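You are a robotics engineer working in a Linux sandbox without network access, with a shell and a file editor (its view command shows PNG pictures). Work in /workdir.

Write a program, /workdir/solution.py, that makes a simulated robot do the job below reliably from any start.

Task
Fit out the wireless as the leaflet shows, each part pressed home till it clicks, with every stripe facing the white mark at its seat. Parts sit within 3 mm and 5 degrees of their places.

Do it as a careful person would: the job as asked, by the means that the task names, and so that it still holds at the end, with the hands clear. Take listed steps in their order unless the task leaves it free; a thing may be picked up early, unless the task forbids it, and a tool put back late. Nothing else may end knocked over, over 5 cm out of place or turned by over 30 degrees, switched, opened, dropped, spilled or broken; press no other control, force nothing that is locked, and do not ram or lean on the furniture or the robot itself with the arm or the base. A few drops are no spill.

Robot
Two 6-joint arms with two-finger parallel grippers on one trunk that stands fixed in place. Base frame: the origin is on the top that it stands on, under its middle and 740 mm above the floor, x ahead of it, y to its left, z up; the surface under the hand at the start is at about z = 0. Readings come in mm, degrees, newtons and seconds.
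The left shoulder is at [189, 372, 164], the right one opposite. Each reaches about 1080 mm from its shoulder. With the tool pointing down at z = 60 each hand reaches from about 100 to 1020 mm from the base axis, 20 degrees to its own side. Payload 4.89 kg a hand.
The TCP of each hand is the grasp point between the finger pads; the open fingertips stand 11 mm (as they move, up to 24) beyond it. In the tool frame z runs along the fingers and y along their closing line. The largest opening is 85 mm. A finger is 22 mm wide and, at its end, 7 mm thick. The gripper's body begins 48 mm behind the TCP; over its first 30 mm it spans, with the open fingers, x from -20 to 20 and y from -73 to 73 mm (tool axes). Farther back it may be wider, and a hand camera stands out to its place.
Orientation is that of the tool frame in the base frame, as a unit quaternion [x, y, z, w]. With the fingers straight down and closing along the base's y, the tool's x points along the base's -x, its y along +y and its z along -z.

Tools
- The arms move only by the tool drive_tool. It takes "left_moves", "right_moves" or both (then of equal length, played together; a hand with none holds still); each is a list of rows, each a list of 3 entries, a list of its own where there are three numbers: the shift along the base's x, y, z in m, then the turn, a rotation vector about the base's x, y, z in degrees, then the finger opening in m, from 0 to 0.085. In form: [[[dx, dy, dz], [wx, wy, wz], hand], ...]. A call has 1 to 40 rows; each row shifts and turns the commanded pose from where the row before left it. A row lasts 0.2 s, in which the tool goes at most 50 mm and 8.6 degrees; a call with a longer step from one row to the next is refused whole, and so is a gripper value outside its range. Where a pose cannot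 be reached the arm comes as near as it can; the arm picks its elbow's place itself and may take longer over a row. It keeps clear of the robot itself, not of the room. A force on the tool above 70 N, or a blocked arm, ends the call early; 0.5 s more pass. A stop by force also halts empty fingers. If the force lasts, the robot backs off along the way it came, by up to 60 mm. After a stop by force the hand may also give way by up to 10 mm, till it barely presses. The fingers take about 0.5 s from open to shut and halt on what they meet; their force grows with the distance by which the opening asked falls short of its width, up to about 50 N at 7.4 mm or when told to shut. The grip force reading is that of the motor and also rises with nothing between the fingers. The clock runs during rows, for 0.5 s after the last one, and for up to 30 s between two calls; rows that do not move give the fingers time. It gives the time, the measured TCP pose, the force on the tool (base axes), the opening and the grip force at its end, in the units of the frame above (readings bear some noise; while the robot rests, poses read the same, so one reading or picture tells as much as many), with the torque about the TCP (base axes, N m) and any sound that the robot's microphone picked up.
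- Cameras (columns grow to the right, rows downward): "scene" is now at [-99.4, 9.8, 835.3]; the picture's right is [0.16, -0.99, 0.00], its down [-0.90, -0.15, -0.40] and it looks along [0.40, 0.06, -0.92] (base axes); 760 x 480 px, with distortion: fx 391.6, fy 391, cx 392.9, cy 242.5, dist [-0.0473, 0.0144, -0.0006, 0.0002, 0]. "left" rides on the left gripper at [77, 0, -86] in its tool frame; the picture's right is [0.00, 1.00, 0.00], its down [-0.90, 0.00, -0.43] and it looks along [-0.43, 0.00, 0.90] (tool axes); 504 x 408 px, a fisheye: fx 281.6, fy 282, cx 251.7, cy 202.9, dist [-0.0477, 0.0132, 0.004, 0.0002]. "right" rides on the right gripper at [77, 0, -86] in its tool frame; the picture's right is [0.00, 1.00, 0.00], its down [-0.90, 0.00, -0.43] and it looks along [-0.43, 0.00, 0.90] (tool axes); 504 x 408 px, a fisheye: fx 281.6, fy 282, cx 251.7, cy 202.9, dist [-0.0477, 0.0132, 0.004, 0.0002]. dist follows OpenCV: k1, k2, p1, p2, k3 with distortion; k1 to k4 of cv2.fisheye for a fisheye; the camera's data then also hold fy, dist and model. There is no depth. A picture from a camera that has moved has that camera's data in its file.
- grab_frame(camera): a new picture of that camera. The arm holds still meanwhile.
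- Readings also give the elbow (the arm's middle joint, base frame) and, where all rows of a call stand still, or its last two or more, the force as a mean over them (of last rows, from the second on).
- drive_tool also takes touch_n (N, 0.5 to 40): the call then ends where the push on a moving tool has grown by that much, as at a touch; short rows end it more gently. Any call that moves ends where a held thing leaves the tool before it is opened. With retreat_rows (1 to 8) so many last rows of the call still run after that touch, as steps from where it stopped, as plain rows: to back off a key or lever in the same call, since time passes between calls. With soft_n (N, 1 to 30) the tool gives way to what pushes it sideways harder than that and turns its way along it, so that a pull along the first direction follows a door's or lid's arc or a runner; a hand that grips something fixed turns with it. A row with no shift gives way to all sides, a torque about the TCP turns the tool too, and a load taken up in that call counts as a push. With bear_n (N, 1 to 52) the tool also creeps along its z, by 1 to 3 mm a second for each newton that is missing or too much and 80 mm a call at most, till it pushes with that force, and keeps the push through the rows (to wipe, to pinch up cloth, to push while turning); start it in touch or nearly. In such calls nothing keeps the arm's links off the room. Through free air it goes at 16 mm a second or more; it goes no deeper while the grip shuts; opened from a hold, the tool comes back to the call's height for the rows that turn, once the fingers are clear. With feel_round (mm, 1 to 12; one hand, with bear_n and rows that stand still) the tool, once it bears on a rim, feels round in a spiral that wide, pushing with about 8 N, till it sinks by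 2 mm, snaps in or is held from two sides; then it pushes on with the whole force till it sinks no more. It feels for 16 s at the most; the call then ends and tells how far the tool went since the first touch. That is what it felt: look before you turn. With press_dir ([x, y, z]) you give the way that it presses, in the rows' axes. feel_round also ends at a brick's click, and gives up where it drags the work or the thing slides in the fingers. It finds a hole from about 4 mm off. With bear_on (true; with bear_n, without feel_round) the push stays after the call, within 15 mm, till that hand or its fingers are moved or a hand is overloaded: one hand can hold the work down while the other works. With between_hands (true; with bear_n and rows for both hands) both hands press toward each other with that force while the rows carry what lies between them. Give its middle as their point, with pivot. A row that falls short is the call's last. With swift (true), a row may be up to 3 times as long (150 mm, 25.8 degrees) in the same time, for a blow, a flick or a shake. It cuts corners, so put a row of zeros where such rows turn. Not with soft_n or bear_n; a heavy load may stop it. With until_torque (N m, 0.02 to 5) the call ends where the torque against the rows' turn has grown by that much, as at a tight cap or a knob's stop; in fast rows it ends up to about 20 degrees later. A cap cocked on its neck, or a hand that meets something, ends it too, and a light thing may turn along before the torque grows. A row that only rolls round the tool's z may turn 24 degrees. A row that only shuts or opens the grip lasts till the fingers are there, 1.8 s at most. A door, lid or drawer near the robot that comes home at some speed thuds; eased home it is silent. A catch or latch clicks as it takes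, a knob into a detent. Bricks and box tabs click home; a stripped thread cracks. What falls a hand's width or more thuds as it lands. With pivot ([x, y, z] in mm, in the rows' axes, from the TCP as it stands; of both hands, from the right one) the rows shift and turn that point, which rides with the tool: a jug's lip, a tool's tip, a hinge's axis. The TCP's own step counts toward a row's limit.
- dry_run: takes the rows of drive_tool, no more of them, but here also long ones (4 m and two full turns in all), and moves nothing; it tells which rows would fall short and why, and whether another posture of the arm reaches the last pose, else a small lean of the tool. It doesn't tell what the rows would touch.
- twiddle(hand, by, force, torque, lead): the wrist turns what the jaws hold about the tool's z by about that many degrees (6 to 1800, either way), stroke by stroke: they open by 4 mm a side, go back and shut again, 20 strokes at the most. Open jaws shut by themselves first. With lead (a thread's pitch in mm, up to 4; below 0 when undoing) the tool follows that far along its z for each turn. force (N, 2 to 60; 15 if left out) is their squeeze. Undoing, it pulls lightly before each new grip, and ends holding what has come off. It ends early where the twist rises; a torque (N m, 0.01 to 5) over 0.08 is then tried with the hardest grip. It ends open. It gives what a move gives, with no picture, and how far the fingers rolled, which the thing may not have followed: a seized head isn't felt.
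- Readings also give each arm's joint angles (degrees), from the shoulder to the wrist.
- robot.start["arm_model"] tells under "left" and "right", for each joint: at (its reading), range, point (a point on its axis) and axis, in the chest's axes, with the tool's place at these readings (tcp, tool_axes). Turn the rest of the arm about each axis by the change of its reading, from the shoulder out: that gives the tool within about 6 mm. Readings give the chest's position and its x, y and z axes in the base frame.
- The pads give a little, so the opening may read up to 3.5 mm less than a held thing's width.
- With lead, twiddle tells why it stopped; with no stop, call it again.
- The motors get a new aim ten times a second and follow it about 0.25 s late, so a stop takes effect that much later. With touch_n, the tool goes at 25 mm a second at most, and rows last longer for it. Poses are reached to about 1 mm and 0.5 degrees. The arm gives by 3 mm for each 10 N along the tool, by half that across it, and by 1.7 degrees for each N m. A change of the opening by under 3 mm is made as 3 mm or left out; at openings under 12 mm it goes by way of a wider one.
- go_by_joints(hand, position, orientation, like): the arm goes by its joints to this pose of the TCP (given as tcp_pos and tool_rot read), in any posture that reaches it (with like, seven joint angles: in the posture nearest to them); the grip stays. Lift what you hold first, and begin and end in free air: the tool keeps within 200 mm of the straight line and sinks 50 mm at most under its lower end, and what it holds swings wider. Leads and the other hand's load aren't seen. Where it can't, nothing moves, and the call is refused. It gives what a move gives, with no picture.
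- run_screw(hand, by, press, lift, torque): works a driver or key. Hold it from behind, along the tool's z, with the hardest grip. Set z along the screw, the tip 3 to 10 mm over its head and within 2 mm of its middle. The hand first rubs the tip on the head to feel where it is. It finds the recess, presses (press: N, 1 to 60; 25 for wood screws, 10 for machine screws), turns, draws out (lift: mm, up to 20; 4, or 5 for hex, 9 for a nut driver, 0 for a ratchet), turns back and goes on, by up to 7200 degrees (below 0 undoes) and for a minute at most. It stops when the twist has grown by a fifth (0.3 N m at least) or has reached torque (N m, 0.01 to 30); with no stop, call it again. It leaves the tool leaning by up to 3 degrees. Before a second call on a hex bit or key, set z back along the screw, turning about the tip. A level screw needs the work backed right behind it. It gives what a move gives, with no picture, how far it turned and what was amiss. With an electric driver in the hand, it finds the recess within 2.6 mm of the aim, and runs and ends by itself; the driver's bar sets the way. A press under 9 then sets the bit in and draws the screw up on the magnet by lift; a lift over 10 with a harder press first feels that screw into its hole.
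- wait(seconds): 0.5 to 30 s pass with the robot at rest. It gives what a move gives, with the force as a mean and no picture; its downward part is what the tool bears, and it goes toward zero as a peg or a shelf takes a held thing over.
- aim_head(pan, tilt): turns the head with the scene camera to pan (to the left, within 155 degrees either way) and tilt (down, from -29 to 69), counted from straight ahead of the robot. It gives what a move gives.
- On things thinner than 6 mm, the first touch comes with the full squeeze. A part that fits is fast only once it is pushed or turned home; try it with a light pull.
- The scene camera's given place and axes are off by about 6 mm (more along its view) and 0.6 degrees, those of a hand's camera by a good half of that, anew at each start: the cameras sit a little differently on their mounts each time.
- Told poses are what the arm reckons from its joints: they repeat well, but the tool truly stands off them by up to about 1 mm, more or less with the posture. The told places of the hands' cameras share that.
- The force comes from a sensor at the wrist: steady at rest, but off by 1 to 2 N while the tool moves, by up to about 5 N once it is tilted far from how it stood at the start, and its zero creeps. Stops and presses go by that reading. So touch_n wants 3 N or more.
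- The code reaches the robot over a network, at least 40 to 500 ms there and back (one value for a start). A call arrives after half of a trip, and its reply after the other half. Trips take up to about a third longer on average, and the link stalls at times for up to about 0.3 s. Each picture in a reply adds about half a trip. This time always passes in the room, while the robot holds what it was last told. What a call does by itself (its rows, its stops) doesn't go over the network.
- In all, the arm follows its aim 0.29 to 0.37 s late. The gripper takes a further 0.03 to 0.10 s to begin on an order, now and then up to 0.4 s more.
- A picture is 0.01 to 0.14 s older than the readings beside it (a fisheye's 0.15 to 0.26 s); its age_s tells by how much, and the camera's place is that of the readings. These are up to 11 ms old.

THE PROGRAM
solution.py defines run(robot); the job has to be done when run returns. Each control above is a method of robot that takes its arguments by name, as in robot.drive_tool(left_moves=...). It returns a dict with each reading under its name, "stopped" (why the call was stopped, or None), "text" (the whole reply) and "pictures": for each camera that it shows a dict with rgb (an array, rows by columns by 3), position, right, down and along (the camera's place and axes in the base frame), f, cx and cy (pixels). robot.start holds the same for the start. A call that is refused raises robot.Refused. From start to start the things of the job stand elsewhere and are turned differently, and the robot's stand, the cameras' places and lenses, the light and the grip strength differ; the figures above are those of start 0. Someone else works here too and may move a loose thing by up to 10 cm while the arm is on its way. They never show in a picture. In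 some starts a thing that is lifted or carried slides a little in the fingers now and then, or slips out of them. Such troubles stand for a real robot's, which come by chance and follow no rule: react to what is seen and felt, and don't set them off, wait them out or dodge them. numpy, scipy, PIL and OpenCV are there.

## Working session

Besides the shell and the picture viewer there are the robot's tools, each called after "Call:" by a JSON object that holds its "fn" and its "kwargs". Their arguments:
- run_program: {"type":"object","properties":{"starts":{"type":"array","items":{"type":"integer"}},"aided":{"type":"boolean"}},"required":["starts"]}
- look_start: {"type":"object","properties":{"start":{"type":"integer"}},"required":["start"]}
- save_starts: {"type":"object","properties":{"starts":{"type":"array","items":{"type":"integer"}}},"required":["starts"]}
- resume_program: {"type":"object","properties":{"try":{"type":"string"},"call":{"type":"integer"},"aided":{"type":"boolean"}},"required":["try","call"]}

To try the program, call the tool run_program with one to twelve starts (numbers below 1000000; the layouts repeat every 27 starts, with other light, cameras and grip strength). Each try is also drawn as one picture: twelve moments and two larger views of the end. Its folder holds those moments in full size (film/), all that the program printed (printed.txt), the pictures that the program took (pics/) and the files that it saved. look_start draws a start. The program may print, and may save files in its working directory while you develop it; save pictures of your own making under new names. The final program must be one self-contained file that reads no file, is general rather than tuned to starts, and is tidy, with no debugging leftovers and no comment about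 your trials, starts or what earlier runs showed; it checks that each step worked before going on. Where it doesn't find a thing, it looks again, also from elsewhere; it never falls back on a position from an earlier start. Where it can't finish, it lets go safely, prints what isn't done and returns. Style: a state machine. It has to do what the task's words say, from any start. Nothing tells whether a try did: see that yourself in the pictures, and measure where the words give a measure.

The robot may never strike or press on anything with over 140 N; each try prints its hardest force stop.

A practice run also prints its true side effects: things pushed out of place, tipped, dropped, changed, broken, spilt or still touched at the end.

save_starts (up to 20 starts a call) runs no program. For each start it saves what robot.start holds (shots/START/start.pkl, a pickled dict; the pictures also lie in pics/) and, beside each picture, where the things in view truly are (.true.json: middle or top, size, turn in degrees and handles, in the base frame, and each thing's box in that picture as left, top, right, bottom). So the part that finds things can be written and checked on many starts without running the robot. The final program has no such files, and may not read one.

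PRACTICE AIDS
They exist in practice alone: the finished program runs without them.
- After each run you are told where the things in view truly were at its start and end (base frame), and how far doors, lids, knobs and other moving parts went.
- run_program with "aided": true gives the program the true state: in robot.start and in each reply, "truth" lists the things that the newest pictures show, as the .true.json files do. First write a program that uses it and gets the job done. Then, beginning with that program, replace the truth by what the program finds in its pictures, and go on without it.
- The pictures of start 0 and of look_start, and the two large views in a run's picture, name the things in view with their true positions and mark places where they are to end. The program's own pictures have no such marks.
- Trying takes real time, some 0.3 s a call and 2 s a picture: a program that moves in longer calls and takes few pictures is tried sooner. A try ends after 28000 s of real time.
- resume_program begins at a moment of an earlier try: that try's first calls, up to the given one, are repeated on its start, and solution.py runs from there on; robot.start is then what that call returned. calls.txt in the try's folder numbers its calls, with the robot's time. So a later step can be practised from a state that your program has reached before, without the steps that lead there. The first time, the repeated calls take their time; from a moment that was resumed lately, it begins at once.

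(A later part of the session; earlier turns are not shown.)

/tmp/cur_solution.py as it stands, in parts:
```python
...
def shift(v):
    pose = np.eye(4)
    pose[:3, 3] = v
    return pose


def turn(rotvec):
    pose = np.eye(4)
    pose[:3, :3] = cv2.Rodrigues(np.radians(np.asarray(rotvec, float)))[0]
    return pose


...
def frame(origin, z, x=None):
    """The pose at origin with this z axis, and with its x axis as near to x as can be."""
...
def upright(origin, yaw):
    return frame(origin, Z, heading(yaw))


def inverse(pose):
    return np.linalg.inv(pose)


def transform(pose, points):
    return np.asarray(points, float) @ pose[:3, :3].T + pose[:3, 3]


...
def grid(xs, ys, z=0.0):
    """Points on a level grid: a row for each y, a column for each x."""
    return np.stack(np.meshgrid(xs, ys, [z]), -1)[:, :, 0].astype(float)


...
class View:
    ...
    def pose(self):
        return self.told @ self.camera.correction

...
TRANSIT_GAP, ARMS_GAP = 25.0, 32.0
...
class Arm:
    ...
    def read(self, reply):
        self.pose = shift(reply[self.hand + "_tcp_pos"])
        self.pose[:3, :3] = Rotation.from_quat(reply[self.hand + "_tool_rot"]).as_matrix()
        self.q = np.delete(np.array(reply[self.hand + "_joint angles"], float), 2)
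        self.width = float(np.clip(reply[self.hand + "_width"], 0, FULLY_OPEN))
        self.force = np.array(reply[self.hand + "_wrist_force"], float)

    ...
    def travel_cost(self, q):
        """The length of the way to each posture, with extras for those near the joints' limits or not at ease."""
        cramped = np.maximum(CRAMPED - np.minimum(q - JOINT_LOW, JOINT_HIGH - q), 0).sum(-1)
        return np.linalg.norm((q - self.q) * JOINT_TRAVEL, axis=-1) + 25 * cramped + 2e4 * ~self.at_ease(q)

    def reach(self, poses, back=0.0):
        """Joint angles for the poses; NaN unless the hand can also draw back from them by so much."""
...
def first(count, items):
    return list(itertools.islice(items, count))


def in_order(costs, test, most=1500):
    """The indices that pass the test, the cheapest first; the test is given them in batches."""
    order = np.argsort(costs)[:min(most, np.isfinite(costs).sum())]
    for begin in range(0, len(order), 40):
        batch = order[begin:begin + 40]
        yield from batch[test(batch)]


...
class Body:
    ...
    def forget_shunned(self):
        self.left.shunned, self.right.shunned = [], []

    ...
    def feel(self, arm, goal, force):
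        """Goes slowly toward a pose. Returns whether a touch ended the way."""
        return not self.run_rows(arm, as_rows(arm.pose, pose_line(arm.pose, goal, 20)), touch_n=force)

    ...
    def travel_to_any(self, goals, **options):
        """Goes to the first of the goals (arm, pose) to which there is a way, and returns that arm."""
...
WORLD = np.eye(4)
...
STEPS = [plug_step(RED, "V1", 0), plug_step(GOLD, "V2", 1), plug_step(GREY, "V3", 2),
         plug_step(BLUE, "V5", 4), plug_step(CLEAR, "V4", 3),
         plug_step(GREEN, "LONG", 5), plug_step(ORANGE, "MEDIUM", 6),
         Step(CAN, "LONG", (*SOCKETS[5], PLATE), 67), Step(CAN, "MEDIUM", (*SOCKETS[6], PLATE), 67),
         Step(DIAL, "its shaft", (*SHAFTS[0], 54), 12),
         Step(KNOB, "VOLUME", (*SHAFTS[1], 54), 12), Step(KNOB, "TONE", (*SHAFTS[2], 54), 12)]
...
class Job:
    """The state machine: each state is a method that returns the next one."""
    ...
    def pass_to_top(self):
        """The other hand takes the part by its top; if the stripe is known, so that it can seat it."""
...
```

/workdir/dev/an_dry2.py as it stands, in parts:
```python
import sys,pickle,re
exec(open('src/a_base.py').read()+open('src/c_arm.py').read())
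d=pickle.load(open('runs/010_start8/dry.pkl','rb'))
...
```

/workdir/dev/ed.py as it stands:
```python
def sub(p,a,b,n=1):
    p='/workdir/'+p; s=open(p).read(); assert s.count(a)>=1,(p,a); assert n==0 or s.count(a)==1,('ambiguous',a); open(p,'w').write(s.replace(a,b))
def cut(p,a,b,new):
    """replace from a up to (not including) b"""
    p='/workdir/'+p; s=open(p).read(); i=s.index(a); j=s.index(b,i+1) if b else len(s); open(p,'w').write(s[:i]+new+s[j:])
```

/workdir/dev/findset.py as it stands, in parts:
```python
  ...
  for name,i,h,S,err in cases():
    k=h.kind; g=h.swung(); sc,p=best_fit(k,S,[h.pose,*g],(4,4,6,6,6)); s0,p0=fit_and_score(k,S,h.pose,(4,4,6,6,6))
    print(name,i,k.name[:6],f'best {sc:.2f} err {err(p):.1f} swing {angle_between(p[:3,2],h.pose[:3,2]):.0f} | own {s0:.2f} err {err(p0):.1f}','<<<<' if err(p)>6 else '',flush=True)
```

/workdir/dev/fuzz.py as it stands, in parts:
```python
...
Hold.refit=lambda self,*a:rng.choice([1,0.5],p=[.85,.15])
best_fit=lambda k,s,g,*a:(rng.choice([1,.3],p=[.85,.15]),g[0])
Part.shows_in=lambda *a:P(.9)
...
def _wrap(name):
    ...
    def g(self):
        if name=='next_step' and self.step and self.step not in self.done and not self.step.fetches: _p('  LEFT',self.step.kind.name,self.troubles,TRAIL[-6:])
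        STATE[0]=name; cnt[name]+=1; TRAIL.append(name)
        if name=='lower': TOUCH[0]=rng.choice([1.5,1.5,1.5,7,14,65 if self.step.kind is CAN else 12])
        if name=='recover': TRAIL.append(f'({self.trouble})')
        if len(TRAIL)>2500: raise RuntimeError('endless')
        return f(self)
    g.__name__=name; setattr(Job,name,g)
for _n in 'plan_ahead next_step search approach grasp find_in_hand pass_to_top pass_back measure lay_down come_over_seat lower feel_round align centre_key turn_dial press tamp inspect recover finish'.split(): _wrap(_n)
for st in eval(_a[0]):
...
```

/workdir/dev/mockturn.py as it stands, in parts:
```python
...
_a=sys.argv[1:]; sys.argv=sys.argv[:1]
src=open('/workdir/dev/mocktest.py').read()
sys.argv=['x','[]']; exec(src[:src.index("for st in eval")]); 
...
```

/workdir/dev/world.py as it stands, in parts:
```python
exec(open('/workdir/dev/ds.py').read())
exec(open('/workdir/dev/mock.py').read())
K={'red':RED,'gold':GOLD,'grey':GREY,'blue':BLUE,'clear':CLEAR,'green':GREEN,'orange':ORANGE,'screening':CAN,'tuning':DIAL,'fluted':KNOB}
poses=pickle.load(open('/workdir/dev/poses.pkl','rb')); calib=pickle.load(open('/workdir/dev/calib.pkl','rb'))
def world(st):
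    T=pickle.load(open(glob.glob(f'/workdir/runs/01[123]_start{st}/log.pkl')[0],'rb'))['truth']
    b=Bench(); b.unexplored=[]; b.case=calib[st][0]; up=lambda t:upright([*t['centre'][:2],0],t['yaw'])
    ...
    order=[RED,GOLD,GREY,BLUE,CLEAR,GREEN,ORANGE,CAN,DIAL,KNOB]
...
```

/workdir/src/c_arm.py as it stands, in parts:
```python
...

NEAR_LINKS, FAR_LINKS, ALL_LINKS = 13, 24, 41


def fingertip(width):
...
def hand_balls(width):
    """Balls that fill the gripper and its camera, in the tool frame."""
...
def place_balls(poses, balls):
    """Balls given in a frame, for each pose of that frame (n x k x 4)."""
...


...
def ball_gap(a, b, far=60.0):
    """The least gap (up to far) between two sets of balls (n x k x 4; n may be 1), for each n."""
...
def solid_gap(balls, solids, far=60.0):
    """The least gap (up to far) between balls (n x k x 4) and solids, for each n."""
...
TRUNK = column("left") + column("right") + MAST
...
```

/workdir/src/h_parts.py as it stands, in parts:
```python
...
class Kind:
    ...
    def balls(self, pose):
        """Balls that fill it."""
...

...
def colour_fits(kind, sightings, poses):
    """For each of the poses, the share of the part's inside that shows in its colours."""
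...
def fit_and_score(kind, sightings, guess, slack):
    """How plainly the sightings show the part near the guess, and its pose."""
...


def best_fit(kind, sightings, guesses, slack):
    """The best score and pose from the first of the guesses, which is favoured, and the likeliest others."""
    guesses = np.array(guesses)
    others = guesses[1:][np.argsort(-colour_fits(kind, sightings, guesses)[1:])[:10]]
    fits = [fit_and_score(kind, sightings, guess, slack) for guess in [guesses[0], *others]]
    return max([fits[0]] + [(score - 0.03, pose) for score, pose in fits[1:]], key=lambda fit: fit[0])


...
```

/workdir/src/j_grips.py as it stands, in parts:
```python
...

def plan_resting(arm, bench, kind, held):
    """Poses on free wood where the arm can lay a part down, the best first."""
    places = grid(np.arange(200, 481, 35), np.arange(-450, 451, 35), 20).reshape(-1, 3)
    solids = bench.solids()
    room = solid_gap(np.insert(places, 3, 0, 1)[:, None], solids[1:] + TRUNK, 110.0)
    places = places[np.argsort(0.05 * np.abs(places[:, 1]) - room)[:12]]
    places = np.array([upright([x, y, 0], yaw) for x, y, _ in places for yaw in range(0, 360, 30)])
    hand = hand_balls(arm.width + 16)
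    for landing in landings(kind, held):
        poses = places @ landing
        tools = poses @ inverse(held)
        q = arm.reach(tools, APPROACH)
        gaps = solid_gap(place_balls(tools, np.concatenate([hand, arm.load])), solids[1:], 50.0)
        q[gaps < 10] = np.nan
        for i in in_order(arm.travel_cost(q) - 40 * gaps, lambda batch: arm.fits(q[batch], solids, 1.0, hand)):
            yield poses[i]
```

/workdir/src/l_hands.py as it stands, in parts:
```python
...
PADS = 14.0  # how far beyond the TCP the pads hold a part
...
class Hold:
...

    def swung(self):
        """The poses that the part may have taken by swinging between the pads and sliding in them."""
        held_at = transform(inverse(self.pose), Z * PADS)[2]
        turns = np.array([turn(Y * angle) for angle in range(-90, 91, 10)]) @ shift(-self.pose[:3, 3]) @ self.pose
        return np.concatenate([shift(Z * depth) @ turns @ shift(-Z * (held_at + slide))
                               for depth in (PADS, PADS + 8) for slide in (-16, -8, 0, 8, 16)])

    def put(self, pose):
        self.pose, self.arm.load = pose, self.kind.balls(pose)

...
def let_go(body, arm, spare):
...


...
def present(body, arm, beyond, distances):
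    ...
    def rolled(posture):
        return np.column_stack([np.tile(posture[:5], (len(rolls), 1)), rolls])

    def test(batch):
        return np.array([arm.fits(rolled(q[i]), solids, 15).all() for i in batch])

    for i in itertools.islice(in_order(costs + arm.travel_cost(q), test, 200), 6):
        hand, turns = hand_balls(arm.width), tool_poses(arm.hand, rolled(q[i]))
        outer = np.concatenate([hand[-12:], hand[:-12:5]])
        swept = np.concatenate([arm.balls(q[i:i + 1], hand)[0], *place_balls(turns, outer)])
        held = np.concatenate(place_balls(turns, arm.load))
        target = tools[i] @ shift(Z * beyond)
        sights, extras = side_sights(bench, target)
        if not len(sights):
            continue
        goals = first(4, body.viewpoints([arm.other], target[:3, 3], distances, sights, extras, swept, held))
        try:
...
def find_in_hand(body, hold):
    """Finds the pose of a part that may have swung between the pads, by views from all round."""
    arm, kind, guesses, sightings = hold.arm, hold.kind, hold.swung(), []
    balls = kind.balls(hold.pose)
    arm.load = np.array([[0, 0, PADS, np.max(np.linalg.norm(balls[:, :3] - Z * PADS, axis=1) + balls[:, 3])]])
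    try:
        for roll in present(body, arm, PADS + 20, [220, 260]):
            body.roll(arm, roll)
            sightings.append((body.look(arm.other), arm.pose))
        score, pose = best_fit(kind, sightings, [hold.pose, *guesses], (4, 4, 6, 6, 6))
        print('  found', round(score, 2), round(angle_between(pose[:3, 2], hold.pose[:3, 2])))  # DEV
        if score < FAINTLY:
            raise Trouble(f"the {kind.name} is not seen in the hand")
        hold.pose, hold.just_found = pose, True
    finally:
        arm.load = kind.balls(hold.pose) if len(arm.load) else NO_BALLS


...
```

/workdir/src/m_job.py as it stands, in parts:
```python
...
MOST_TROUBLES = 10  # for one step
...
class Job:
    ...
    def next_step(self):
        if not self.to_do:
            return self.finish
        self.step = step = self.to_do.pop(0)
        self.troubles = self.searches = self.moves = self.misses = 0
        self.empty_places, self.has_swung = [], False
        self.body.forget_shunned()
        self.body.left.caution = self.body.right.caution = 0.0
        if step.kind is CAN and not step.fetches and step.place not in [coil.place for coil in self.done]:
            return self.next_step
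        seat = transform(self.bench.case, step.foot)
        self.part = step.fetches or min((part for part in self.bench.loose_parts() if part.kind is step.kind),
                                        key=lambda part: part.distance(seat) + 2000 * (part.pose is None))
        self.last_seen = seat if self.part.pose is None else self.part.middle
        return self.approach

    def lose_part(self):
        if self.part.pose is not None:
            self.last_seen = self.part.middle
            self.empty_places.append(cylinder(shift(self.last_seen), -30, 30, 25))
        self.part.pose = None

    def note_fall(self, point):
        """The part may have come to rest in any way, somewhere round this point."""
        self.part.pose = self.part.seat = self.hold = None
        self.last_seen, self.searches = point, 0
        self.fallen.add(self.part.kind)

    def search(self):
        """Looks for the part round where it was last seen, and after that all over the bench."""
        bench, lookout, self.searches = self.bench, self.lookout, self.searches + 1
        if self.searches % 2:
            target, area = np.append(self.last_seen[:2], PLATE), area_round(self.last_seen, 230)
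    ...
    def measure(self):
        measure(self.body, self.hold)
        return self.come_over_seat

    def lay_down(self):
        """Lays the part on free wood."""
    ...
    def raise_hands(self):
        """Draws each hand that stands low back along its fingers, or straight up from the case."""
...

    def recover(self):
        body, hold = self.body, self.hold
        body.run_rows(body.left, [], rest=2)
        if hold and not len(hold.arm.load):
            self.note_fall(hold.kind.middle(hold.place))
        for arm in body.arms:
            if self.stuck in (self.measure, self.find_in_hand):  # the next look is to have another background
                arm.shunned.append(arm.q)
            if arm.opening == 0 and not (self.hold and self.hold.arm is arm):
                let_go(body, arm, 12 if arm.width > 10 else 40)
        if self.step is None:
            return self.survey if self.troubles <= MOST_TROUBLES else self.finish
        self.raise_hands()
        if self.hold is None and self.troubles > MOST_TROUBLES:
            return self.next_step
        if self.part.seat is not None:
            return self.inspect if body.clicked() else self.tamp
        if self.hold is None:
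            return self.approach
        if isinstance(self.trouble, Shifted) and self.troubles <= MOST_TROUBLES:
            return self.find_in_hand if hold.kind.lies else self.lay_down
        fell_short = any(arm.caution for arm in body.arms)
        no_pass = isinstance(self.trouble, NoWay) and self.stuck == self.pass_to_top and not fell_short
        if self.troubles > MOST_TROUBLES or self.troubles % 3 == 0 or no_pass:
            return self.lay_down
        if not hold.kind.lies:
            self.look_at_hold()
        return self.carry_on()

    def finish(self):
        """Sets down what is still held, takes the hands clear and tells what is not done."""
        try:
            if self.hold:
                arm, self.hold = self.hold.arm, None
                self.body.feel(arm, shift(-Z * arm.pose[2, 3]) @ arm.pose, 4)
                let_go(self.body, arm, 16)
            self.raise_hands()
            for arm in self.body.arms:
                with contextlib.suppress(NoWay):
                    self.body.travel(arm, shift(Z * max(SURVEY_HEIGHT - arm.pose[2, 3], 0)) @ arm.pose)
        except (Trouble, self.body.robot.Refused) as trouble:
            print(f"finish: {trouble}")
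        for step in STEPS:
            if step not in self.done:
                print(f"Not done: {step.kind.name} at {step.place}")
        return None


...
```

```bash
cd /workdir && cat > /tmp/t/e1.py <<'E'
exec(open('/workdir/dev/ed.py').read())
sub('src/h_parts.py','''    """The best score and pose from the first of the guesses, which is favoured, and the likeliest others."""
    guesses = np.array(guesses)
    others = guesses[1:][np.argsort(-colour_fits(kind, sightings, guesses)[1:])[:10]]
    fits = [fit_and_score(kind, sightings, guess, slack) for guess in [guesses[0], *others]]
''','''    """The best score and pose from the guesses, of which the first is favoured."""
    fits = [fit_and_score(kind, sightings, guess, slack) for guess in guesses]
''')
cut('src/l_hands.py','    def swung(self):','    def put(self','''    def swung(self, sightings):
        """The likeliest poses that the part may have taken by swinging between the pads and sliding in them.

        There is one for each angle among them, since clear glass tells little by its colour.
        """
        held_at = transform(inverse(self.pose), Z * PADS)[2]
        turns = np.array([turn(Y * angle) for angle in range(-90, 91, 10)]) @ shift(-self.pose[:3, 3]) @ self.pose
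        poses = np.concatenate([shift(Z * depth) @ turns @ shift(-Z * (held_at + slide))
                                for depth in (PADS, PADS + 8) for slide in (-16, -8, 0, 8, 16)])
        off_palm = ball_gap(place_balls(poses, self.kind.balls(WORLD)), hand_balls(self.width)[None, -PALM:]) > 12
        order = np.argsort(-colour_fits(self.kind, sightings, poses))
        order = order[off_palm[order]]
        by_angle = order[np.unique(order % len(turns), return_index=True)[1]]
        return poses[np.union1d(order[:10], by_angle)]

''')
sub('src/l_hands.py','arm, kind, guesses, sightings = hold.arm, hold.kind, hold.swung(), []','arm, kind, sightings = hold.arm, hold.kind, []')
sub('src/l_hands.py','[hold.pose, *guesses], (4, 4, 6, 6, 6))','[hold.pose, *hold.swung(sightings)], (4, 4, 6, 6, 6))')
sub('src/l_hands.py','outer = np.concatenate([hand[-12:], hand[:-12:5]])','outer = np.concatenate([hand[-PALM:], hand[:-PALM:5]])')
sub('src/c_arm.py','''NEAR_LINKS, FAR_LINKS, ALL_LINKS = 13, 24, 41
''','''NEAR_LINKS, FAR_LINKS, ALL_LINKS = 13, 24, 41
PALM = 12  # so many of a hand's balls, the last, fill its body and its camera
''')
sub('src/j_grips.py','''def plan_resting(arm, bench, kind, held):
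    """Poses on free wood where the arm can lay a part down, the best first."""
    places = grid(np.arange(200, 481, 35), np.arange(-450, 451, 35), 20).reshape(-1, 3)
    solids = bench.solids()
    room = solid_gap(np.insert(places, 3, 0, 1)[:, None], solids[1:] + TRUNK, 110.0)
    places = places[np.argsort(0.05 * np.abs(places[:, 1]) - room)[:12]]
    places = np.array([upright([x, y, 0], yaw) for x, y, _ in places for yaw in range(0, 360, 30)])
    hand = hand_balls(arm.width + 16)
''','''def free_places(bench):
    """Upright poses on the most open stretches of wood, turned all ways."""
    places = grid(np.arange(200, 481, 35), np.arange(-450, 451, 35), 20).reshape(-1, 3)
    room = solid_gap(np.insert(places, 3, 0, 1)[:, None], bench.solids()[1:] + TRUNK, 110.0)
    places = places[np.argsort(0.05 * np.abs(places[:, 1]) - room)[:12]]
    return np.array([upright([x, y, 0], yaw) for x, y, _ in places for yaw in range(0, 360, 30)])


def plan_resting(arm, bench, kind, held):
    """Poses on free wood where the arm can lay a part down, the best first."""
    places, solids, hand = free_places(bench), bench.solids(), hand_balls(arm.width + 16)
''')
sub('src/m_job.py','''        return self.approach

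    # -- seating
''','''        return self.approach

    def set_down(self):
        """Lowers the part by feel, however it sits in the hand, and lets it go; if there is a way, on free wood."""
        body, arm, solids = self.body, self.hold.arm, self.bench.solids()
        tools = free_places(self.bench) @ frame(Z * 160, -Z)
        q = arm.reach(tools, -140)
        roomy = in_order(arm.travel_cost(q), lambda batch: arm.fits(q[batch], solids, TRANSIT_GAP))
        with contextlib.suppress(NoWay):
            body.travel_to_any((arm, tools[i]) for i in roomy)
        body.feel(arm, shift(-Z * arm.pose[2, 3]) @ arm.pose, 4)
        self.note_fall(arm.pose[:3, 3].copy())
        let_go(body, arm, 16)
        self.raise_hands()
        return self.approach if self.troubles <= MOST_TROUBLES else self.next_step

    # -- seating
''')
sub('src/m_job.py','''        fell_short = any(arm.caution for arm in body.arms)
''','''        if self.troubles > MOST_TROUBLES + 2 or isinstance(self.trouble, NoWay) and self.stuck == self.lay_down:
            return self.set_down
        fell_short = any(arm.caution for arm in body.arms)
''')
sub('src/m_job.py','''                arm, self.hold = self.hold.arm, None
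                self.body.feel(arm, shift(-Z * arm.pose[2, 3]) @ arm.pose, 4)
                let_go(self.body, arm, 16)
''','''                self.set_down()
''')
sub('dev/findset.py',"g=h.swung()","g=h.swung(S)")
sub('dev/fuzz.py',"lay_down come_over_seat","lay_down set_down come_over_seat")
sub('dev/fuzz.py',"best_fit=lambda","Hold.swung=lambda *a:[]\nbest_fit=lambda")
sub('dev/mocktest.py',"best_fit=lambda","Hold.swung=lambda *a:[]\nbest_fit=lambda")
E
python3 /tmp/t/e1.py; grep -n "12:\]\|-12" src/* | grep -i "hand\|balls"; grep -n "^WORLD" src/*; cat dev/harness.py; cat dev/rl.py | head -20; python3 dev/findset.py > /tmp/t/fs1.txt; diff /tmp/t/fs0.txt /tmp/t/fs1.txt
```

```text
src/l_hands.py:6:SHOWN_ROLLS = np.array([-120.0, 0.0, 120.0])
src/i_bench.py:6:WORLD = np.eye(4)

# ================= development harness (not part of the final program)
import pickle, time, resource, os
_look = Body.look
LOG, SNAPS = [], []
TRUTH = {}
def _state(): return getattr(Job, 'now', '')
def look(self, arm):
    reply = self.robot.grab_frame(camera=arm.hand); picture = reply["pictures"][arm.hand]
    balls = np.concatenate([each.balls(tool=hand_balls(each.width))[0] for each in self.arms])
    job = Job.me; hold = job.hold
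    LOG.append(dict(hand=arm.hand, state=_state(), step=job.step and job.step.kind.name, picture={k: v for k, v in picture.items() if k != 'rgb'}, balls=balls.astype(np.float32),
                    tools={a.hand: a.pose.copy() for a in self.arms}, correction=arm.camera.correction.copy(), truth=reply.get('truth'), case=job.bench.case,
                    hold=hold and (hold.arm.hand, hold.kind.name, hold.pose.copy()), part=job.part and job.part.pose))
    Job.truth = reply.get('truth') or []
    view = View(arm.camera, picture, balls); view.n = len(LOG) - 1
    return view
Body.look = look
_rows = Body.run_rows
def run_rows(self, arm, steps, rest=2, **o):
    real = self.robot.drive_tool
    def drive(**k):
        r = real(**k); Job.t = r['time']
        if r.get('heard') and 'snap' not in str(r['heard']): print('   HEARD', r['heard'], r['time'])
        if r['stopped'] and not {'touch_n', 'bear_n', 'until_torque'} & set(k): print('   STOP', r['stopped'][:160], r['time'])
        if 'short' in r['text']:
            print('   SHORT', [l for l in r['text'].splitlines() if 'short' in l][0][:300], np.round(r['left_joint angles']), np.round(r['right_joint angles']), r['left_tcp_pos'], r['right_tcp_pos'])
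        if 'feel_round' in k or 'until_torque' in k: print('   TEXT', r['stopped'], [l for l in r['text'].splitlines() if not l.startswith(('left_', 'right_', 'chest', 'head', 'time'))])
        return r
    class R: drive_tool = staticmethod(drive)
    keep, self.robot = self.robot, R
    try: return _rows(self, arm, steps, rest, **o)
    finally: self.robot = keep
Body.run_rows = run_rows
def _wrap(name):
    f = getattr(Job, name)
    def g(self):
        Job.now = name
        if name == 'next_step' or VERBOSE: print(f'[{getattr(Job, "t", 0):.0f}s cpu{time.process_time():.0f} #{len(LOG)}] {name}', (self.to_do[0].kind.name if self.to_do else '') if name == 'next_step' else '')
        if name == 'recover':
            b = self.bench
            SNAPS.append(dict(n=len(LOG), case=b.case, room=(b.right, b.left, b.back), edges=b.edges, fixtures=[b.fixtures.get(t) for t in (LEAFLET, COFFER, *RACKS)],
                              parts=[(p.kind.name, p.pose, p.seat, p.mouth_known) for p in b.parts], part=self.part and b.parts.index(self.part), why=str(self.trouble),
                              arms=[(a.pose, a.q, a.width, a.opening, a.load, list(a.shunned), a.caution, a.stop) for a in self.body.arms],
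                              hold=self.hold and (self.hold.arm.hand, self.hold.pose, self.hold.width, self.hold.from_top)))
        out = f(self)
        if name == 'inspect' or (name == 'come_over_seat' and VERBOSE):
            ts = [t for t in Job.truth if self.step.kind.name.split()[0] in t['name'] and 'tilt' in t and 'rack' not in t['name']]
            cs = [t for t in Job.truth if 'case' in t['name']]
            if ts and cs and name == 'inspect':
                C = upright([*cs[0]['centre'][:2], 0], cs[0]['yaw']); t = min(ts, key=lambda t: np.linalg.norm(transform(inverse(C), t['centre'])[:2] - self.step.foot[:2]))
                print('   TRUTH', np.round(transform(inverse(C), t['centre']) - self.step.foot - Z * self.step.kind.length / 2, 1), 'yaw', wrap(t['yaw'] - cs[0]['yaw']), 'tilt', t['tilt'])
        return out
    g.__name__ = name
    setattr(Job, name, g)
VERBOSE = True
for _n in ('start survey plan_ahead next_step search approach grasp find_in_hand pass_to_top pass_back measure lay_down come_over_seat lower feel_round align centre_key turn_dial press tamp inspect recover finish').split(): _wrap(_n)
def run(robot):
    import sys, builtins
    np.set_printoptions(suppress=True, linewidth=200)
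    out = open('trace.txt', 'w', buffering=1); real = builtins.print
    def pr(*a, **k):
        real(*a, **k, file=out)
        if str(a[0]).startswith('Not done'): real(str(a[0])[:110])
    globals()['print'] = pr
    Job.me = job = Job(robot)
    ST = int(os.getcwd().split('start')[-1]) if 'start' in os.getcwd() else -1; print('cwd', os.getcwd())
    if os.path.exists('/workdir/dev/force.py'): exec(open('/workdir/dev/force.py').read(), globals() | locals())
    elif ONLY: job.to_do = [STEPS[i] for i in ONLY]
    try: job.run()
    finally:
        pickle.dump(LOG, open('log.pkl', 'wb')); pickle.dump(SNAPS, open('snaps.pkl', 'wb'))
        real('end', getattr(Job, 't', 0), 'cpu', round(time.process_time()), 'MB', resource.getrusage(0).ru_maxrss // 1024)
"""run-log tools: exec(open('dev/rl.py').read())"""
exec(open('/workdir/dev/ds.py').read())
np.set_printoptions(suppress=True,linewidth=200,precision=2)
KN={k.name:k for k in (RED,GOLD,GREY,BLUE,CLEAR,GREEN,ORANGE,CAN,DIAL,KNOB)}
def rlog(name):
    d=glob.glob(f'/workdir/runs/{name}*')[0] if not name.startswith('/') else name
    L=pickle.load(open(d+'/log.pkl','rb')); pics=sorted(p for p in glob.glob(d+'/pics/*.png') if not p.split('/')[-1].startswith('000'))
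    return L,pics
def rview(L,pics,i):
    e=L[i]; p=dict(e['picture'],rgb=np.array(Image.open(pics[i]).convert('RGB')))
    cam=Camera(p,e['tools'][e['hand']]); cam.correction=[x for x in L if x['hand']==e['hand']][-1]['correction']
    return View(cam,p,e['balls'].astype(float))
def tname(k): return {'can':'screening can','dial':'tuning dial','knob':'fluted knob'}.get(k.name,k.name)
def truth_of(e,kind,near):
    ts=[t for t in e['truth'] or [] if t['name']==tname(kind)]
    return min(ts,key=lambda t:np.linalg.norm(np.array(t['centre'])-near)) if ts else None
def draw(view,kind,pose,z=2,col=(0,255,0),im=None,half=110):
    im=cv2.resize(view.rgb,None,fx=z,fy=z,interpolation=cv2.INTER_CUBIC) if im is None else im
    pts,_=kind.edges(transform(inverse(pose),view.eye))
    for p in view.project(transform(pose,pts)): cv2.circle(im,tuple(int(v) for v in np.round((p+.5)*z-.5)),1 if z>2 else 0,col,-1)
15c15
< 026_start60 20 red va best 0.86 err 1.2 swing 20 | own 0.44 err 9.9 
---
> 026_start60 20 red va best 0.86 err 1.2 swing 21 | own 0.44 err 9.9 
20c20
< 026_start63 71 clear  best 0.63 err 63.7 swing 81 | own 0.56 err 6.0 <<<<
---
> 026_start63 71 clear  best 0.56 err 6.0 swing 3 | own 0.56 err 6.0 
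30,31c30,31
< 030_start92 170 green  best 0.77 err 1.4 swing 20 | own 0.37 err 21.9 
< 031_start92 21 red va best 0.89 err 1.2 swing 60 | own 0.39 err 50.2 
---
> 030_start92 170 green  best 0.78 err 1.5 swing 20 | own 0.37 err 21.9 
> 031_start92 21 red va best 0.89 err 1.1 swing 60 | own 0.39 err 50.2 
37c37
< 033_start116 24 red va best 0.80 err 1.2 swing 63 | own 0.38 err 43.2 
---
> 033_start116 24 red va best 0.81 err 1.0 swing 62 | own 0.38 err 43.2 
40c40
< 033_start118 65 clear  best 0.58 err 61.0 swing 95 | own 0.56 err 1.4 <<<<
---
> 033_start118 65 clear  best 0.56 err 1.4 swing 2 | own 0.56 err 1.4 
```

```bash
cd /workdir && sed -i 's/lay_down come_over_seat/lay_down set_down come_over_seat/' dev/harness.py && head -50 dev/force_recover.txt dev/force_drop.txt; cat build.py; python3 build.py dev; (python3 dev/fuzz.py "[0,5,11,17]" 3 2>&1 | cut -c1-400) & (python3 dev/mocktest.py "[1,2,3,4,8]" 1 2>&1 | tail -8 | cut -c1-300); wait
```

```text
==> dev/force_recover.txt <==
rng = np.random.default_rng(ST)
job.to_do = [STEPS[i] for i in (int(rng.choice([0, 1, 2, 3, 4])), 5, 7, 9, 10, 11)]
dropped = []
def drop(job=job, rng=rng):
    Job.now = 'drop'
    body, hold, b = job.body, job.hold, job.bench; arm, kind = hold.arm, hold.kind
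    mode = rng.choice(['tilt', 'tilt', 'tilt', 'case'] if not kind.lies else ['case', 'rack', 'tilt'] if kind is CAN else ['case', 'case', 'rack', 'part'])
    goals = []
    for _ in range(60):
        pose = arm.pose.copy()
        if mode == 'tilt':
            pose = shift([*rng.uniform([220, -300], [480, 300]), 90]) @ turn(Z * rng.uniform(-180, 180)) @ frame(0 * Z, -Z) @ turn(Y * rng.choice([-1, 1]) * rng.uniform(55, 80))
            if min(s.distance(pose[:3, 3] * [1, 1, 0] + 15 * Z) for s in b.things()) < 60: continue
        elif mode == 'case': pose = b.case @ shift([*rng.uniform([-130, -70], [130, 70]), 130]) @ turn(Z * rng.uniform(-180, 180)) @ frame(0 * Z, -Z)
        elif mode == 'rack': pose = b.fixtures[RACKS[rng.integers(2)]] @ shift([*rng.uniform([-70, -35], [70, 35]), 90]) @ turn(Z * rng.uniform(-180, 180)) @ frame(0 * Z, -Z)
        elif mode == 'part':
            p = rng.choice([p for p in b.parts if p.pose is not None]); pose = shift(p.middle * [1, 1, 0] + [*rng.uniform(-15, 15, 2), 100]) @ turn(Z * rng.uniform(-180, 180)) @ frame(0 * Z, -Z)
        q = arm.reach(pose)
        if arm.fits(q, b.solids(), 15)[0]: goals.append((arm, pose))
    if goals: body.travel_to_any(iter(goals))
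    let_go(body, arm, 30); body.run_rows(arm, [], rest=4)
    raise Trouble(f'FORCED DROP {kind.name} {mode} {np.round(kind.middle(hold.place))}')
_carry = Job.carry_on
def carry_on(self, drop=drop, dropped=dropped, _carry=_carry):
    if self.step in dropped or self.only_moving or self.step.fetches: return _carry(self)
    dropped.append(self.step); return drop
Job.carry_on = carry_on
_ff = Lookout.find_fallen
def ff(self, part, views, area, _ff=_ff):
    _ff(self, part, views, area)
    name = {'can': 'screening can', 'dial': 'tuning dial', 'knob': 'fluted knob'}.get(part.kind.name, part.kind.name)
    print('   FALLEN', part.kind.name, None if part.pose is None else (np.round(part.middle), round(angle_between(part.pose[:3, 2], Z)), part.astray, part.toppled), 'TRUE', [(t['centre'], t['tilt']) for t in Job.truth if t['name'] == name])
Lookout.find_fallen = ff
_fin = Job.finish
def fin(self, _fin=_fin, todo=list(job.to_do)):
    self.done += [s for s in STEPS if s not in todo]; return _fin(self)
Job.finish = fin
Job.plan_ahead = lambda self: self.next_step

==> dev/force_drop.txt <==
rng = np.random.default_rng(ST)
job.to_do = [STEPS[i] for i in (9, 10, 11, 7, int(rng.choice([5, 6])), int(rng.choice([0, 1])), int(rng.choice([2, 3, 4])))]
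job.done = [STEPS[5], STEPS[6]]
def drop(job=job, rng=rng):
    Job.now = 'drop'
    body, hold, b = job.body, job.hold, job.bench; arm, kind = hold.arm, hold.kind
    mode = rng.choice(['tilt', 'tilt', 'case', 'flat'] if not kind.lies else ['case', 'rack', 'tilt'] if kind is CAN else ['case', 'case', 'rack', 'part'])
    goals = []
    for _ in range(60):
        pose = arm.pose.copy()
        if mode == 'tilt':
            pose = shift([*rng.uniform([220, -300], [480, 300]), 90]) @ turn(Z * rng.uniform(-180, 180)) @ frame(0 * Z, -Z) @ turn(Y * rng.choice([-1, 1]) * rng.uniform(45, 75))
            if min(s.distance(pose[:3, 3] * [1, 1, 0] + 15 * Z) for s in b.things()) < 60: continue
        elif mode == 'case': pose = b.case @ shift([*rng.uniform([-130, -70], [130, 70]), 150]) @ turn(Z * rng.uniform(-180, 180)) @ frame(0 * Z, -Z)
        elif mode == 'rack': pose = b.fixtures[RACKS[rng.integers(2)]] @ shift([*rng.uniform([-70, -35], [70, 35]), 100]) @ turn(Z * rng.uniform(-180, 180)) @ frame(0 * Z, -Z)
        elif mode == 'part':
            p = rng.choice([p for p in b.parts if p.pose is not None]); pose = shift(p.middle * [1, 1, 0] + [*rng.uniform(-15, 15, 2), 100]) @ turn(Z * rng.uniform(-180, 180)) @ frame(0 * Z, -Z)
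        q = arm.reach(pose)
        if arm.fits(q, b.solids(), 15)[0]: goals.append((arm, pose))
    if goals: body.travel_to_any(iter(goals))
    at = kind.middle(hold.place); job.hold = None; let_go(body, arm, 30); body.run_rows(arm, [], rest=8)
    name = {'can': 'screening can', 'dial': 'tuning dial', 'knob': 'fluted knob'}.get(kind.name, kind.name)
    try:
        job.lookout.view_of(at * [1, 1, 0], [330])
        ts = [t for t in Job.truth if t['name'] == name]
        t = min(ts, key=lambda t: np.linalg.norm((t['centre'] - at)[:2])); print('DROP', len(LOG) - 1, kind.name, mode, np.round(at), t['centre'], t['yaw'], t['tilt'])
        real('DROP', kind.name, mode, 'went', round(np.linalg.norm((t['centre'] - at)[:2])), 'z', t['centre'][2], 'tilt', t['tilt']) if 0 else None
        LOG[-1]['drop'] = (at, t)
        side = rng.uniform(0, 360)
        for s in (0, 120):
            job.lookout.view_of(np.array(t['centre']), [250], leaning(32, side + s + np.array([0, -25, 25, 50, -50, 180])), np.array([0, 200, 200, 600, 600, 900]))
        b.unexplored.append(cylinder(shift(t['centre']), -40, 30, 45))
    except (ValueError, NoWay) as e: print('DROP failed', kind.name, e)
    job.part.seat = shift([0, 0, -500]); job.part.kind = kind
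    return job.next_step
Job.carry_on = lambda self, drop=drop: drop
Job.finish = lambda self: None
Job.plan_ahead = lambda self: self.next_step
"""build.py final | build.py dev [ONLY list]"""
import glob,sys
text=''.join(open(p).read() for p in sorted(glob.glob('/workdir/src/*.py')))
if sys.argv[1]=='final': text=''.join(l for l in text.splitlines(True) if '# DEV' not in l)
else: text+='\nONLY = '+(sys.argv[2] if len(sys.argv)>2 else 'None')+'\n'+open('/workdir/dev/harness.py').read()
open('/workdir/solution.py','w').write(text.rstrip()+'\n')
1 t927 cpu47 [] ['red valve:pass_to_top:the red valve is not plainly seen in the hand', 'gold valve:lay_down', 'gold valve:pass_back', 'can:pass_to_top:the can is not plainly seen in the hand']
2 t917 cpu38 [] ['red valve:pass_back', 'grey valve:pass_back', 'green coil:pass_to_top:the green coil is not plainly seen in the hand']
3 t801 cpu38 [] []
4 t768 cpu53 [] ['blue valve:lay_down']
8 t819 cpu35 [] ['grey valve:pass_to_top:the grey valve is not plainly seen in the hand']
{'plan_ahead': (65, 0.01, 0.0), 'next_step': (65, 0.0, 0.0), 'approach': (62, 1.09, 8.7), 'grasp': (62, 0.43, 8.3), 'pass_to_top': (52, 0.53, 18.2), 'recover': (4, 0.01, 1.2), 'find_in_hand': (6, 0.54, 16.3), 'measure': (48, 0.48, 17.3), 'come_over_seat': (63, 0.59, 7.7), 'lower': (60, 0.0, 2.0), 'p
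0 cpu54 states230 []
5 cpu55 states192 []
11 cpu63 states206 []
  LEFT can 12 ['recover', '(the left hand was stopped: force)', 'measure', 'come_over_seat', 'pass_back', 'lay_down']
17 cpu89 states234 ['can']
{'plan_ahead': 51, 'next_step': 52, 'approach': 60, 'grasp': 56, 'pass_to_top': 56, 'measure': 69, 'come_over_seat': 87, 'lower': 67, 'feel_round': 16, 'recover': 55, 'lay_down': 9, 'pass_back': 13, 'find_in_hand': 25, 'align': 51, 'centre_key': 33, 'press': 47, 'inspect': 48, 'turn_dial': 4, 'finish': 4, 'search': 3, 'tamp': 1}
```

```bash
cd /workdir && sed 's/TRAIL\[-6:\]/TRAIL[-60:]/' dev/fuzz.py > /tmp/t/fz.py && python3 /tmp/t/fz.py "[0,5,11,17]" 3 2>&1 | grep LEFT
```

```text
  LEFT can 12 ['next_step', 'approach', 'grasp', 'pass_to_top', 'measure', 'come_over_seat', 'lower', 'feel_round', 'align', 'press', 'inspect', 'plan_ahead', 'next_step', 'approach', 'grasp', 'find_in_hand', 'lay_down', 'approach', 'grasp', 'pass_to_top', 'measure', 'come_over_seat', 'lower', 'recover', '(the case is not where it was)', 'measure', 'recover', '(refused)', 'lay_down', 'pass_back', 'pass_to_top', 'measure', 'come_over_seat', 'pass_back', 'pass_to_top', 'measure', 'come_over_seat', 'pass_back', 'pass_to_top', 'measure', 'come_over_seat', 'pass_back', 'pass_to_top', 'measure', 'come_over_seat', 'pass_back', 'recover', '(the other hand did not get the can)', 'find_in_hand', 'measure', 'come_over_seat', 'pass_back', 'pass_to_top', 'measure', 'recover', '(the left hand was stopped: force)', 'measure', 'come_over_seat', 'pass_back', 'lay_down']
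```

```bash
cd /workdir && cat > dev/force.py <<'E'
rng = np.random.default_rng(ST)
job.to_do = [STEPS[i] for i in (int(rng.choice([0, 2, 3])), 4, 5, 7, 9, 10)]
dropped = []
_carry = Job.carry_on
def carry_on(self, dropped=dropped, _carry=_carry, rng=rng):
    if self.step in dropped or self.only_moving or self.step.fetches: return _carry(self)
    if self.hold.kind.lies and not self.hold.from_top and rng.random() < .4:
        dropped.append(self.step); self.pass_to_top(); return self.set_down
    dropped.append(self.step); return self.set_down
Job.carry_on = carry_on
_fin = Job.finish
def fin(self, _fin=_fin, todo=list(job.to_do)):
    self.done += [s for s in STEPS if s not in todo]; return _fin(self)
Job.finish = fin
Job.plan_ahead = lambda self: self.next_step
E
python3 build.py dev
```

```text
(no output)
```

```bash
cd /workdir && cat > /tmp/t/e1.py <<'E'
exec(open('/workdir/dev/ed.py').read())
sub('src/m_job.py','''        measure(self.body, self.hold)
        return self.come_over_seat
''','''        measure(self.body, self.hold)
        self.body.forget_shunned()
        return self.come_over_seat
''')
E
python3 /tmp/t/e1.py; python3 build.py dev
```

```text
(no output)
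```

Call:
{"fn": "run_program", "kwargs": {"starts": [118,121,122,123], "aided": true}}

```text
start 118: the program ran to its end; ended at 1097 s after 467 calls; force stops 0; side effects: none; picture: runs/034_start118/film.png
truly, at the start (base frame, mm): wireless case middle [336.0, 35.0, 33.0], turned -90.0 degrees; red valve middle [378.0, 346.0, 15.0], turned 103.0 degrees; gold valve middle [188.0, 300.0, 15.0], turned 46.0 degrees; grey valve middle [168.0, 244.0, 18.0], turned 107.0 degrees; clear valve middle [450.0, -178.0, 19.0], turned -83.0 degrees; blue valve middle [198.0, -132.0, 17.0], turned -179.0 degrees; green coil middle [488.0, 298.0, 15.0], turned 99.0 degrees; screening can middle [377.0, 262.0, 22.0], turned 29.0 degrees; orange coil middle [506.0, -298.0, 15.0], turned -151.0 degrees; screening can middle [343.0, -186.0, 22.0], turned -178.0 degrees; fluted knob middle [499.0, 355.0, 9.0], turned 107.0 degrees; fluted knob middle [376.0, -285.0, 9.0], turned 77.0 degrees; tuning dial middle [153.0, -272.0, 11.0], turned -7.0 degrees; coffer lid middle [645.0, -425.0, 59.0], turned to -0.0 degrees (shut 0.0, open 100.0); wireless leaflet middle [630.0, 30.0, 133.0], turned -90.0 degrees; spares coffer middle [646.0, -425.0, 28.0], turned -84.0 degrees
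truly, at the end (base frame, mm): wireless case middle [336.0, 35.0, 33.0], turned -90.0 degrees; red valve middle [378.0, 346.0, 15.0], turned 103.0 degrees; gold valve middle [188.0, 300.0, 15.0], turned 46.0 degrees; grey valve middle [388.0, 35.0, 104.0], turned -90.0 degrees; clear valve middle [388.0, -25.0, 107.0], turned -90.0 degrees; blue valve middle [198.0, -132.0, 17.0], turned -179.0 degrees; screening can middle [295.0, 155.0, 88.0], turned 0.0 degrees; orange coil middle [506.0, -298.0, 15.0], turned -151.0 degrees; screening can middle [343.0, -186.0, 22.0], turned -178.0 degrees; fluted knob middle [290.0, 95.0, 63.0], turned 57.0 degrees; fluted knob middle [376.0, -285.0, 9.0], turned 77.0 degrees; tuning dial middle [296.0, 35.0, 65.0], turned -90.0 degrees; wireless leaflet middle [630.0, 30.0, 133.0], turned -90.0 degrees
truly, parts that move: coffer lid turns from 0 (shut) to 100 (open) degrees: -0 at the start, -0 to -0 on the way, -0 at the end
end 1096.8 cpu 72 MB 236

start 121: the program ran to its end; ended at 1164 s after 474 calls; force stops 0; side effects: none; picture: runs/034_start121/film.png
truly, at the start (base frame, mm): wireless case middle [336.0, -65.0, 33.0], turned -90.0 degrees; red valve middle [392.0, 320.0, 15.0], turned -157.0 degrees; gold valve middle [165.0, 34.0, 15.0], turned -117.0 degrees; grey valve middle [454.0, 266.0, 18.0], turned 58.0 degrees; clear valve middle [494.0, -495.0, 19.0], turned 154.0 degrees; blue valve middle [248.0, -519.0, 17.0], turned 91.0 degrees; green coil middle [342.0, 199.0, 15.0], turned -76.0 degrees; screening can middle [407.0, 148.0, 22.0], turned 96.0 degrees; orange coil middle [347.0, -546.0, 15.0], turned 163.0 degrees; screening can middle [149.0, -122.0, 22.0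], turned 86.0 degrees; fluted knob middle [474.0, 57.0, 9.0], turned 155.0 degrees; fluted knob middle [445.0, -300.0, 9.0], turned 103.0 degrees; tuning dial middle [379.0, -308.0, 11.0], turned -157.0 degrees; wireless leaflet middle [630.0, -48.0, 133.0], turned -91.0 degrees; coffer lid middle [645.0, -525.0, 59.0], turned to -0.0 degrees (shut 0.0, open 100.0); spares coffer middle [646.0, -525.0, 28.0], turned -84.0 degrees
truly, at the end (base frame, mm): wireless case middle [335.0, -65.0, 33.0], turned -90.0 degrees; red valve middle [387.0, 55.0, 97.0], turned -91.0 degrees; gold valve middle [165.0, 34.0, 15.0], turned -117.0 degrees; grey valve middle [454.0, 266.0, 18.0], turned 58.0 degrees; clear valve middle [388.0, -125.0, 107.0], turned -90.0 degrees; blue valve middle [248.0, -519.0, 17.0], turned 91.0 degrees; screening can middle [295.0, 55.0, 88.0], turned -110.0 degrees; orange coil middle [347.0, -546.0, 15.0], turned 163.0 degrees; screening can middle [149.0, -122.0, 22.0], turned 86.0 degrees; fluted knob middle [290.0, -5.0, 63.0], turned 135.0 degrees; fluted knob middle [425.0, -298.0, 9.0], turned 108.0 degrees; tuning dial middle [295.0, -65.0, 65.0], turned -90.0 degrees; wireless leaflet middle [630.0, -48.0, 133.0], turned -91.0 degrees; long valve rack middle [266.0, 250.0, 11.0], turned -90.0 degrees
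truly, parts that move: coffer lid turns from 0 (shut) to 100 (open) degrees: -0 at the start, -0 to -0 on the way, -0 at the end
end 1163.9 cpu 58 MB 242

start 122: the program ran to its end; ended at 1131 s after 488 calls; force stops 0; side effects: none; picture: runs/034_start122/film.png
truly, at the start (base frame, mm): wireless case middle [336.0, 135.0, 33.0], turned -90.0 degrees; red valve middle [186.0, 504.0, 15.0], turned -43.0 degrees; gold valve middle [184.0, 346.0, 15.0], turned -69.0 degrees; grey valve middle [183.0, 282.0, 18.0], turned 169.0 degrees; clear valve middle [315.0, -350.0, 19.0], turned 43.0 degrees; blue valve middle [467.0, -9.0, 17.0], turned 158.0 degrees; green coil middle [272.0, 602.0, 15.0], turned -142.0 degrees; screening can middle [356.0, 496.0, 22.0], turned 168.0 degrees; orange coil middle [359.0, -232.0, 15.0], turned -164.0 degrees; screening can middle [396.0, -132.0, 22.0], turned 128.0 degrees; fluted knob middle [419.0, 583.0, 9.0], turned -63.0 degrees; fluted knob middle [496.0, -213.0, 9.0], turned -6.0 degrees; tuning dial middle [150.0, -273.0, 11.0], turned -7.0 degrees; wireless leaflet middle [625.0, 135.0, 133.0], turned -90.0 degrees; stall preserve middle [491.0, 1026.0, 53.0], turned -91.0 degrees; short valve rack middle [266.0, -165.0, 11.0], turned -90.0 degrees
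truly, at the end (base frame, mm): wireless case middle [336.0, 135.0, 33.0], turned -90.0 degrees; red valve middle [186.0, 504.0, 15.0], turned -43.0 degrees; gold valve middle [184.0, 346.0, 15.0], turned -69.0 degrees; grey valve middle [183.0, 282.0, 18.0], turned 169.0 degrees; clear valve middle [388.0, 75.0, 107.0], turned -90.0 degrees; blue valve middle [388.0, 15.0, 102.0], turned -90.0 degrees; screening can middle [296.0, 255.0, 88.0], turned 21.0 degrees; orange coil middle [359.0, -232.0, 15.0], turned -164.0 degrees; screening can middle [396.0, -132.0, 22.0], turned 128.0 degrees; fluted knob middle [291.0, 195.0, 63.0], turned -114.0 degrees; fluted knob middle [496.0, -213.0, 9.0], turned -6.0 degrees; tuning dial middle [296.0, 135.0, 65.0], turned -91.0 degrees; long valve rack middle [266.0, 450.0, 11.0], turned -90.0 degrees
truly, parts that move: coffer lid turns from 0 (shut) to 100 (open) degrees: -0 at the start, -0 to -0 on the way, -0 at the end
end 1130.8 cpu 74 MB 236

start 123: the program ran to its end; ended at 2113 s after 812 calls; force stops 0; side effects: none; picture: runs/034_start123/film.png
truly, at the start (base frame, mm): wireless case middle [336.0, -165.0, 33.0], turned -90.0 degrees; red valve middle [337.0, 258.0, 15.0], turned -169.0 degrees; gold valve middle [342.0, 134.0, 15.0], turned -14.0 degrees; grey valve middle [117.0, 287.0, 18.0], turned -171.0 degrees; clear valve middle [307.0, -620.0, 19.0], turned 45.0 degrees; blue valve middle [167.0, -518.0, 17.0], turned -95.0 degrees; green coil middle [116.0, 197.0, 15.0], turned 167.0 degrees; screening can middle [444.0, 126.0, 22.0], turned 73.0 degrees; orange coil middle [158.0, -220.0, 15.0], turned 120.0 degrees; screening can middle [510.0, -432.0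, 22.0], turned -162.0 degrees; fluted knob middle [449.0, 40.0, 9.0], turned -56.0 degrees; fluted knob middle [428.0, -398.0, 9.0], turned -153.0 degrees; tuning dial middle [508.0, -529.0, 11.0], turned -123.0 degrees; wireless leaflet middle [614.0, -160.0, 133.0], turned -95.0 degrees; coffer lid middle [646.0, -625.0, 59.0], turned to -0.0 degrees (shut 0.0, open 100.0); spares coffer middle [646.0, -625.0, 28.0], turned -84.0 degrees
truly, at the end (base frame, mm): wireless case middle [336.0, -165.0, 33.0], turned -90.0 degrees; red valve middle [387.0, -45.0, 97.0], turned -90.0 degrees; gold valve middle [342.0, 134.0, 15.0], turned -14.0 degrees; grey valve middle [117.0, 287.0, 18.0], turned -171.0 degrees; clear valve middle [480.0, 285.0, 56.0], turned -98.0 degrees; blue valve middle [388.0, -225.0, 102.0], turned -91.0 degrees; screening can middle [295.0, -45.0, 88.0], turned 70.0 degrees; orange coil middle [158.0, -220.0, 15.0], turned 120.0 degrees; screening can middle [510.0, -432.0, 22.0], turned -162.0 degrees; fluted knob middle [290.0, -105.0, 63.0], turned -6.0 degrees; fluted knob middle [428.0, -398.0, 9.0], turned -153.0 degrees; tuning dial middle [296.0, -165.0, 65.0], turned -90.0 degrees; wireless leaflet middle [614.0, -160.0, 133.0], turned -95.0 degrees
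truly, parts that move: coffer lid turns from 0 (shut) to 100 (open) degrees: -0 at the start, -0 to -0 on the way, -0 at the end
Not done: the clear valve has not clicked at V4
end 2112.8 cpu 212 MB 260
```

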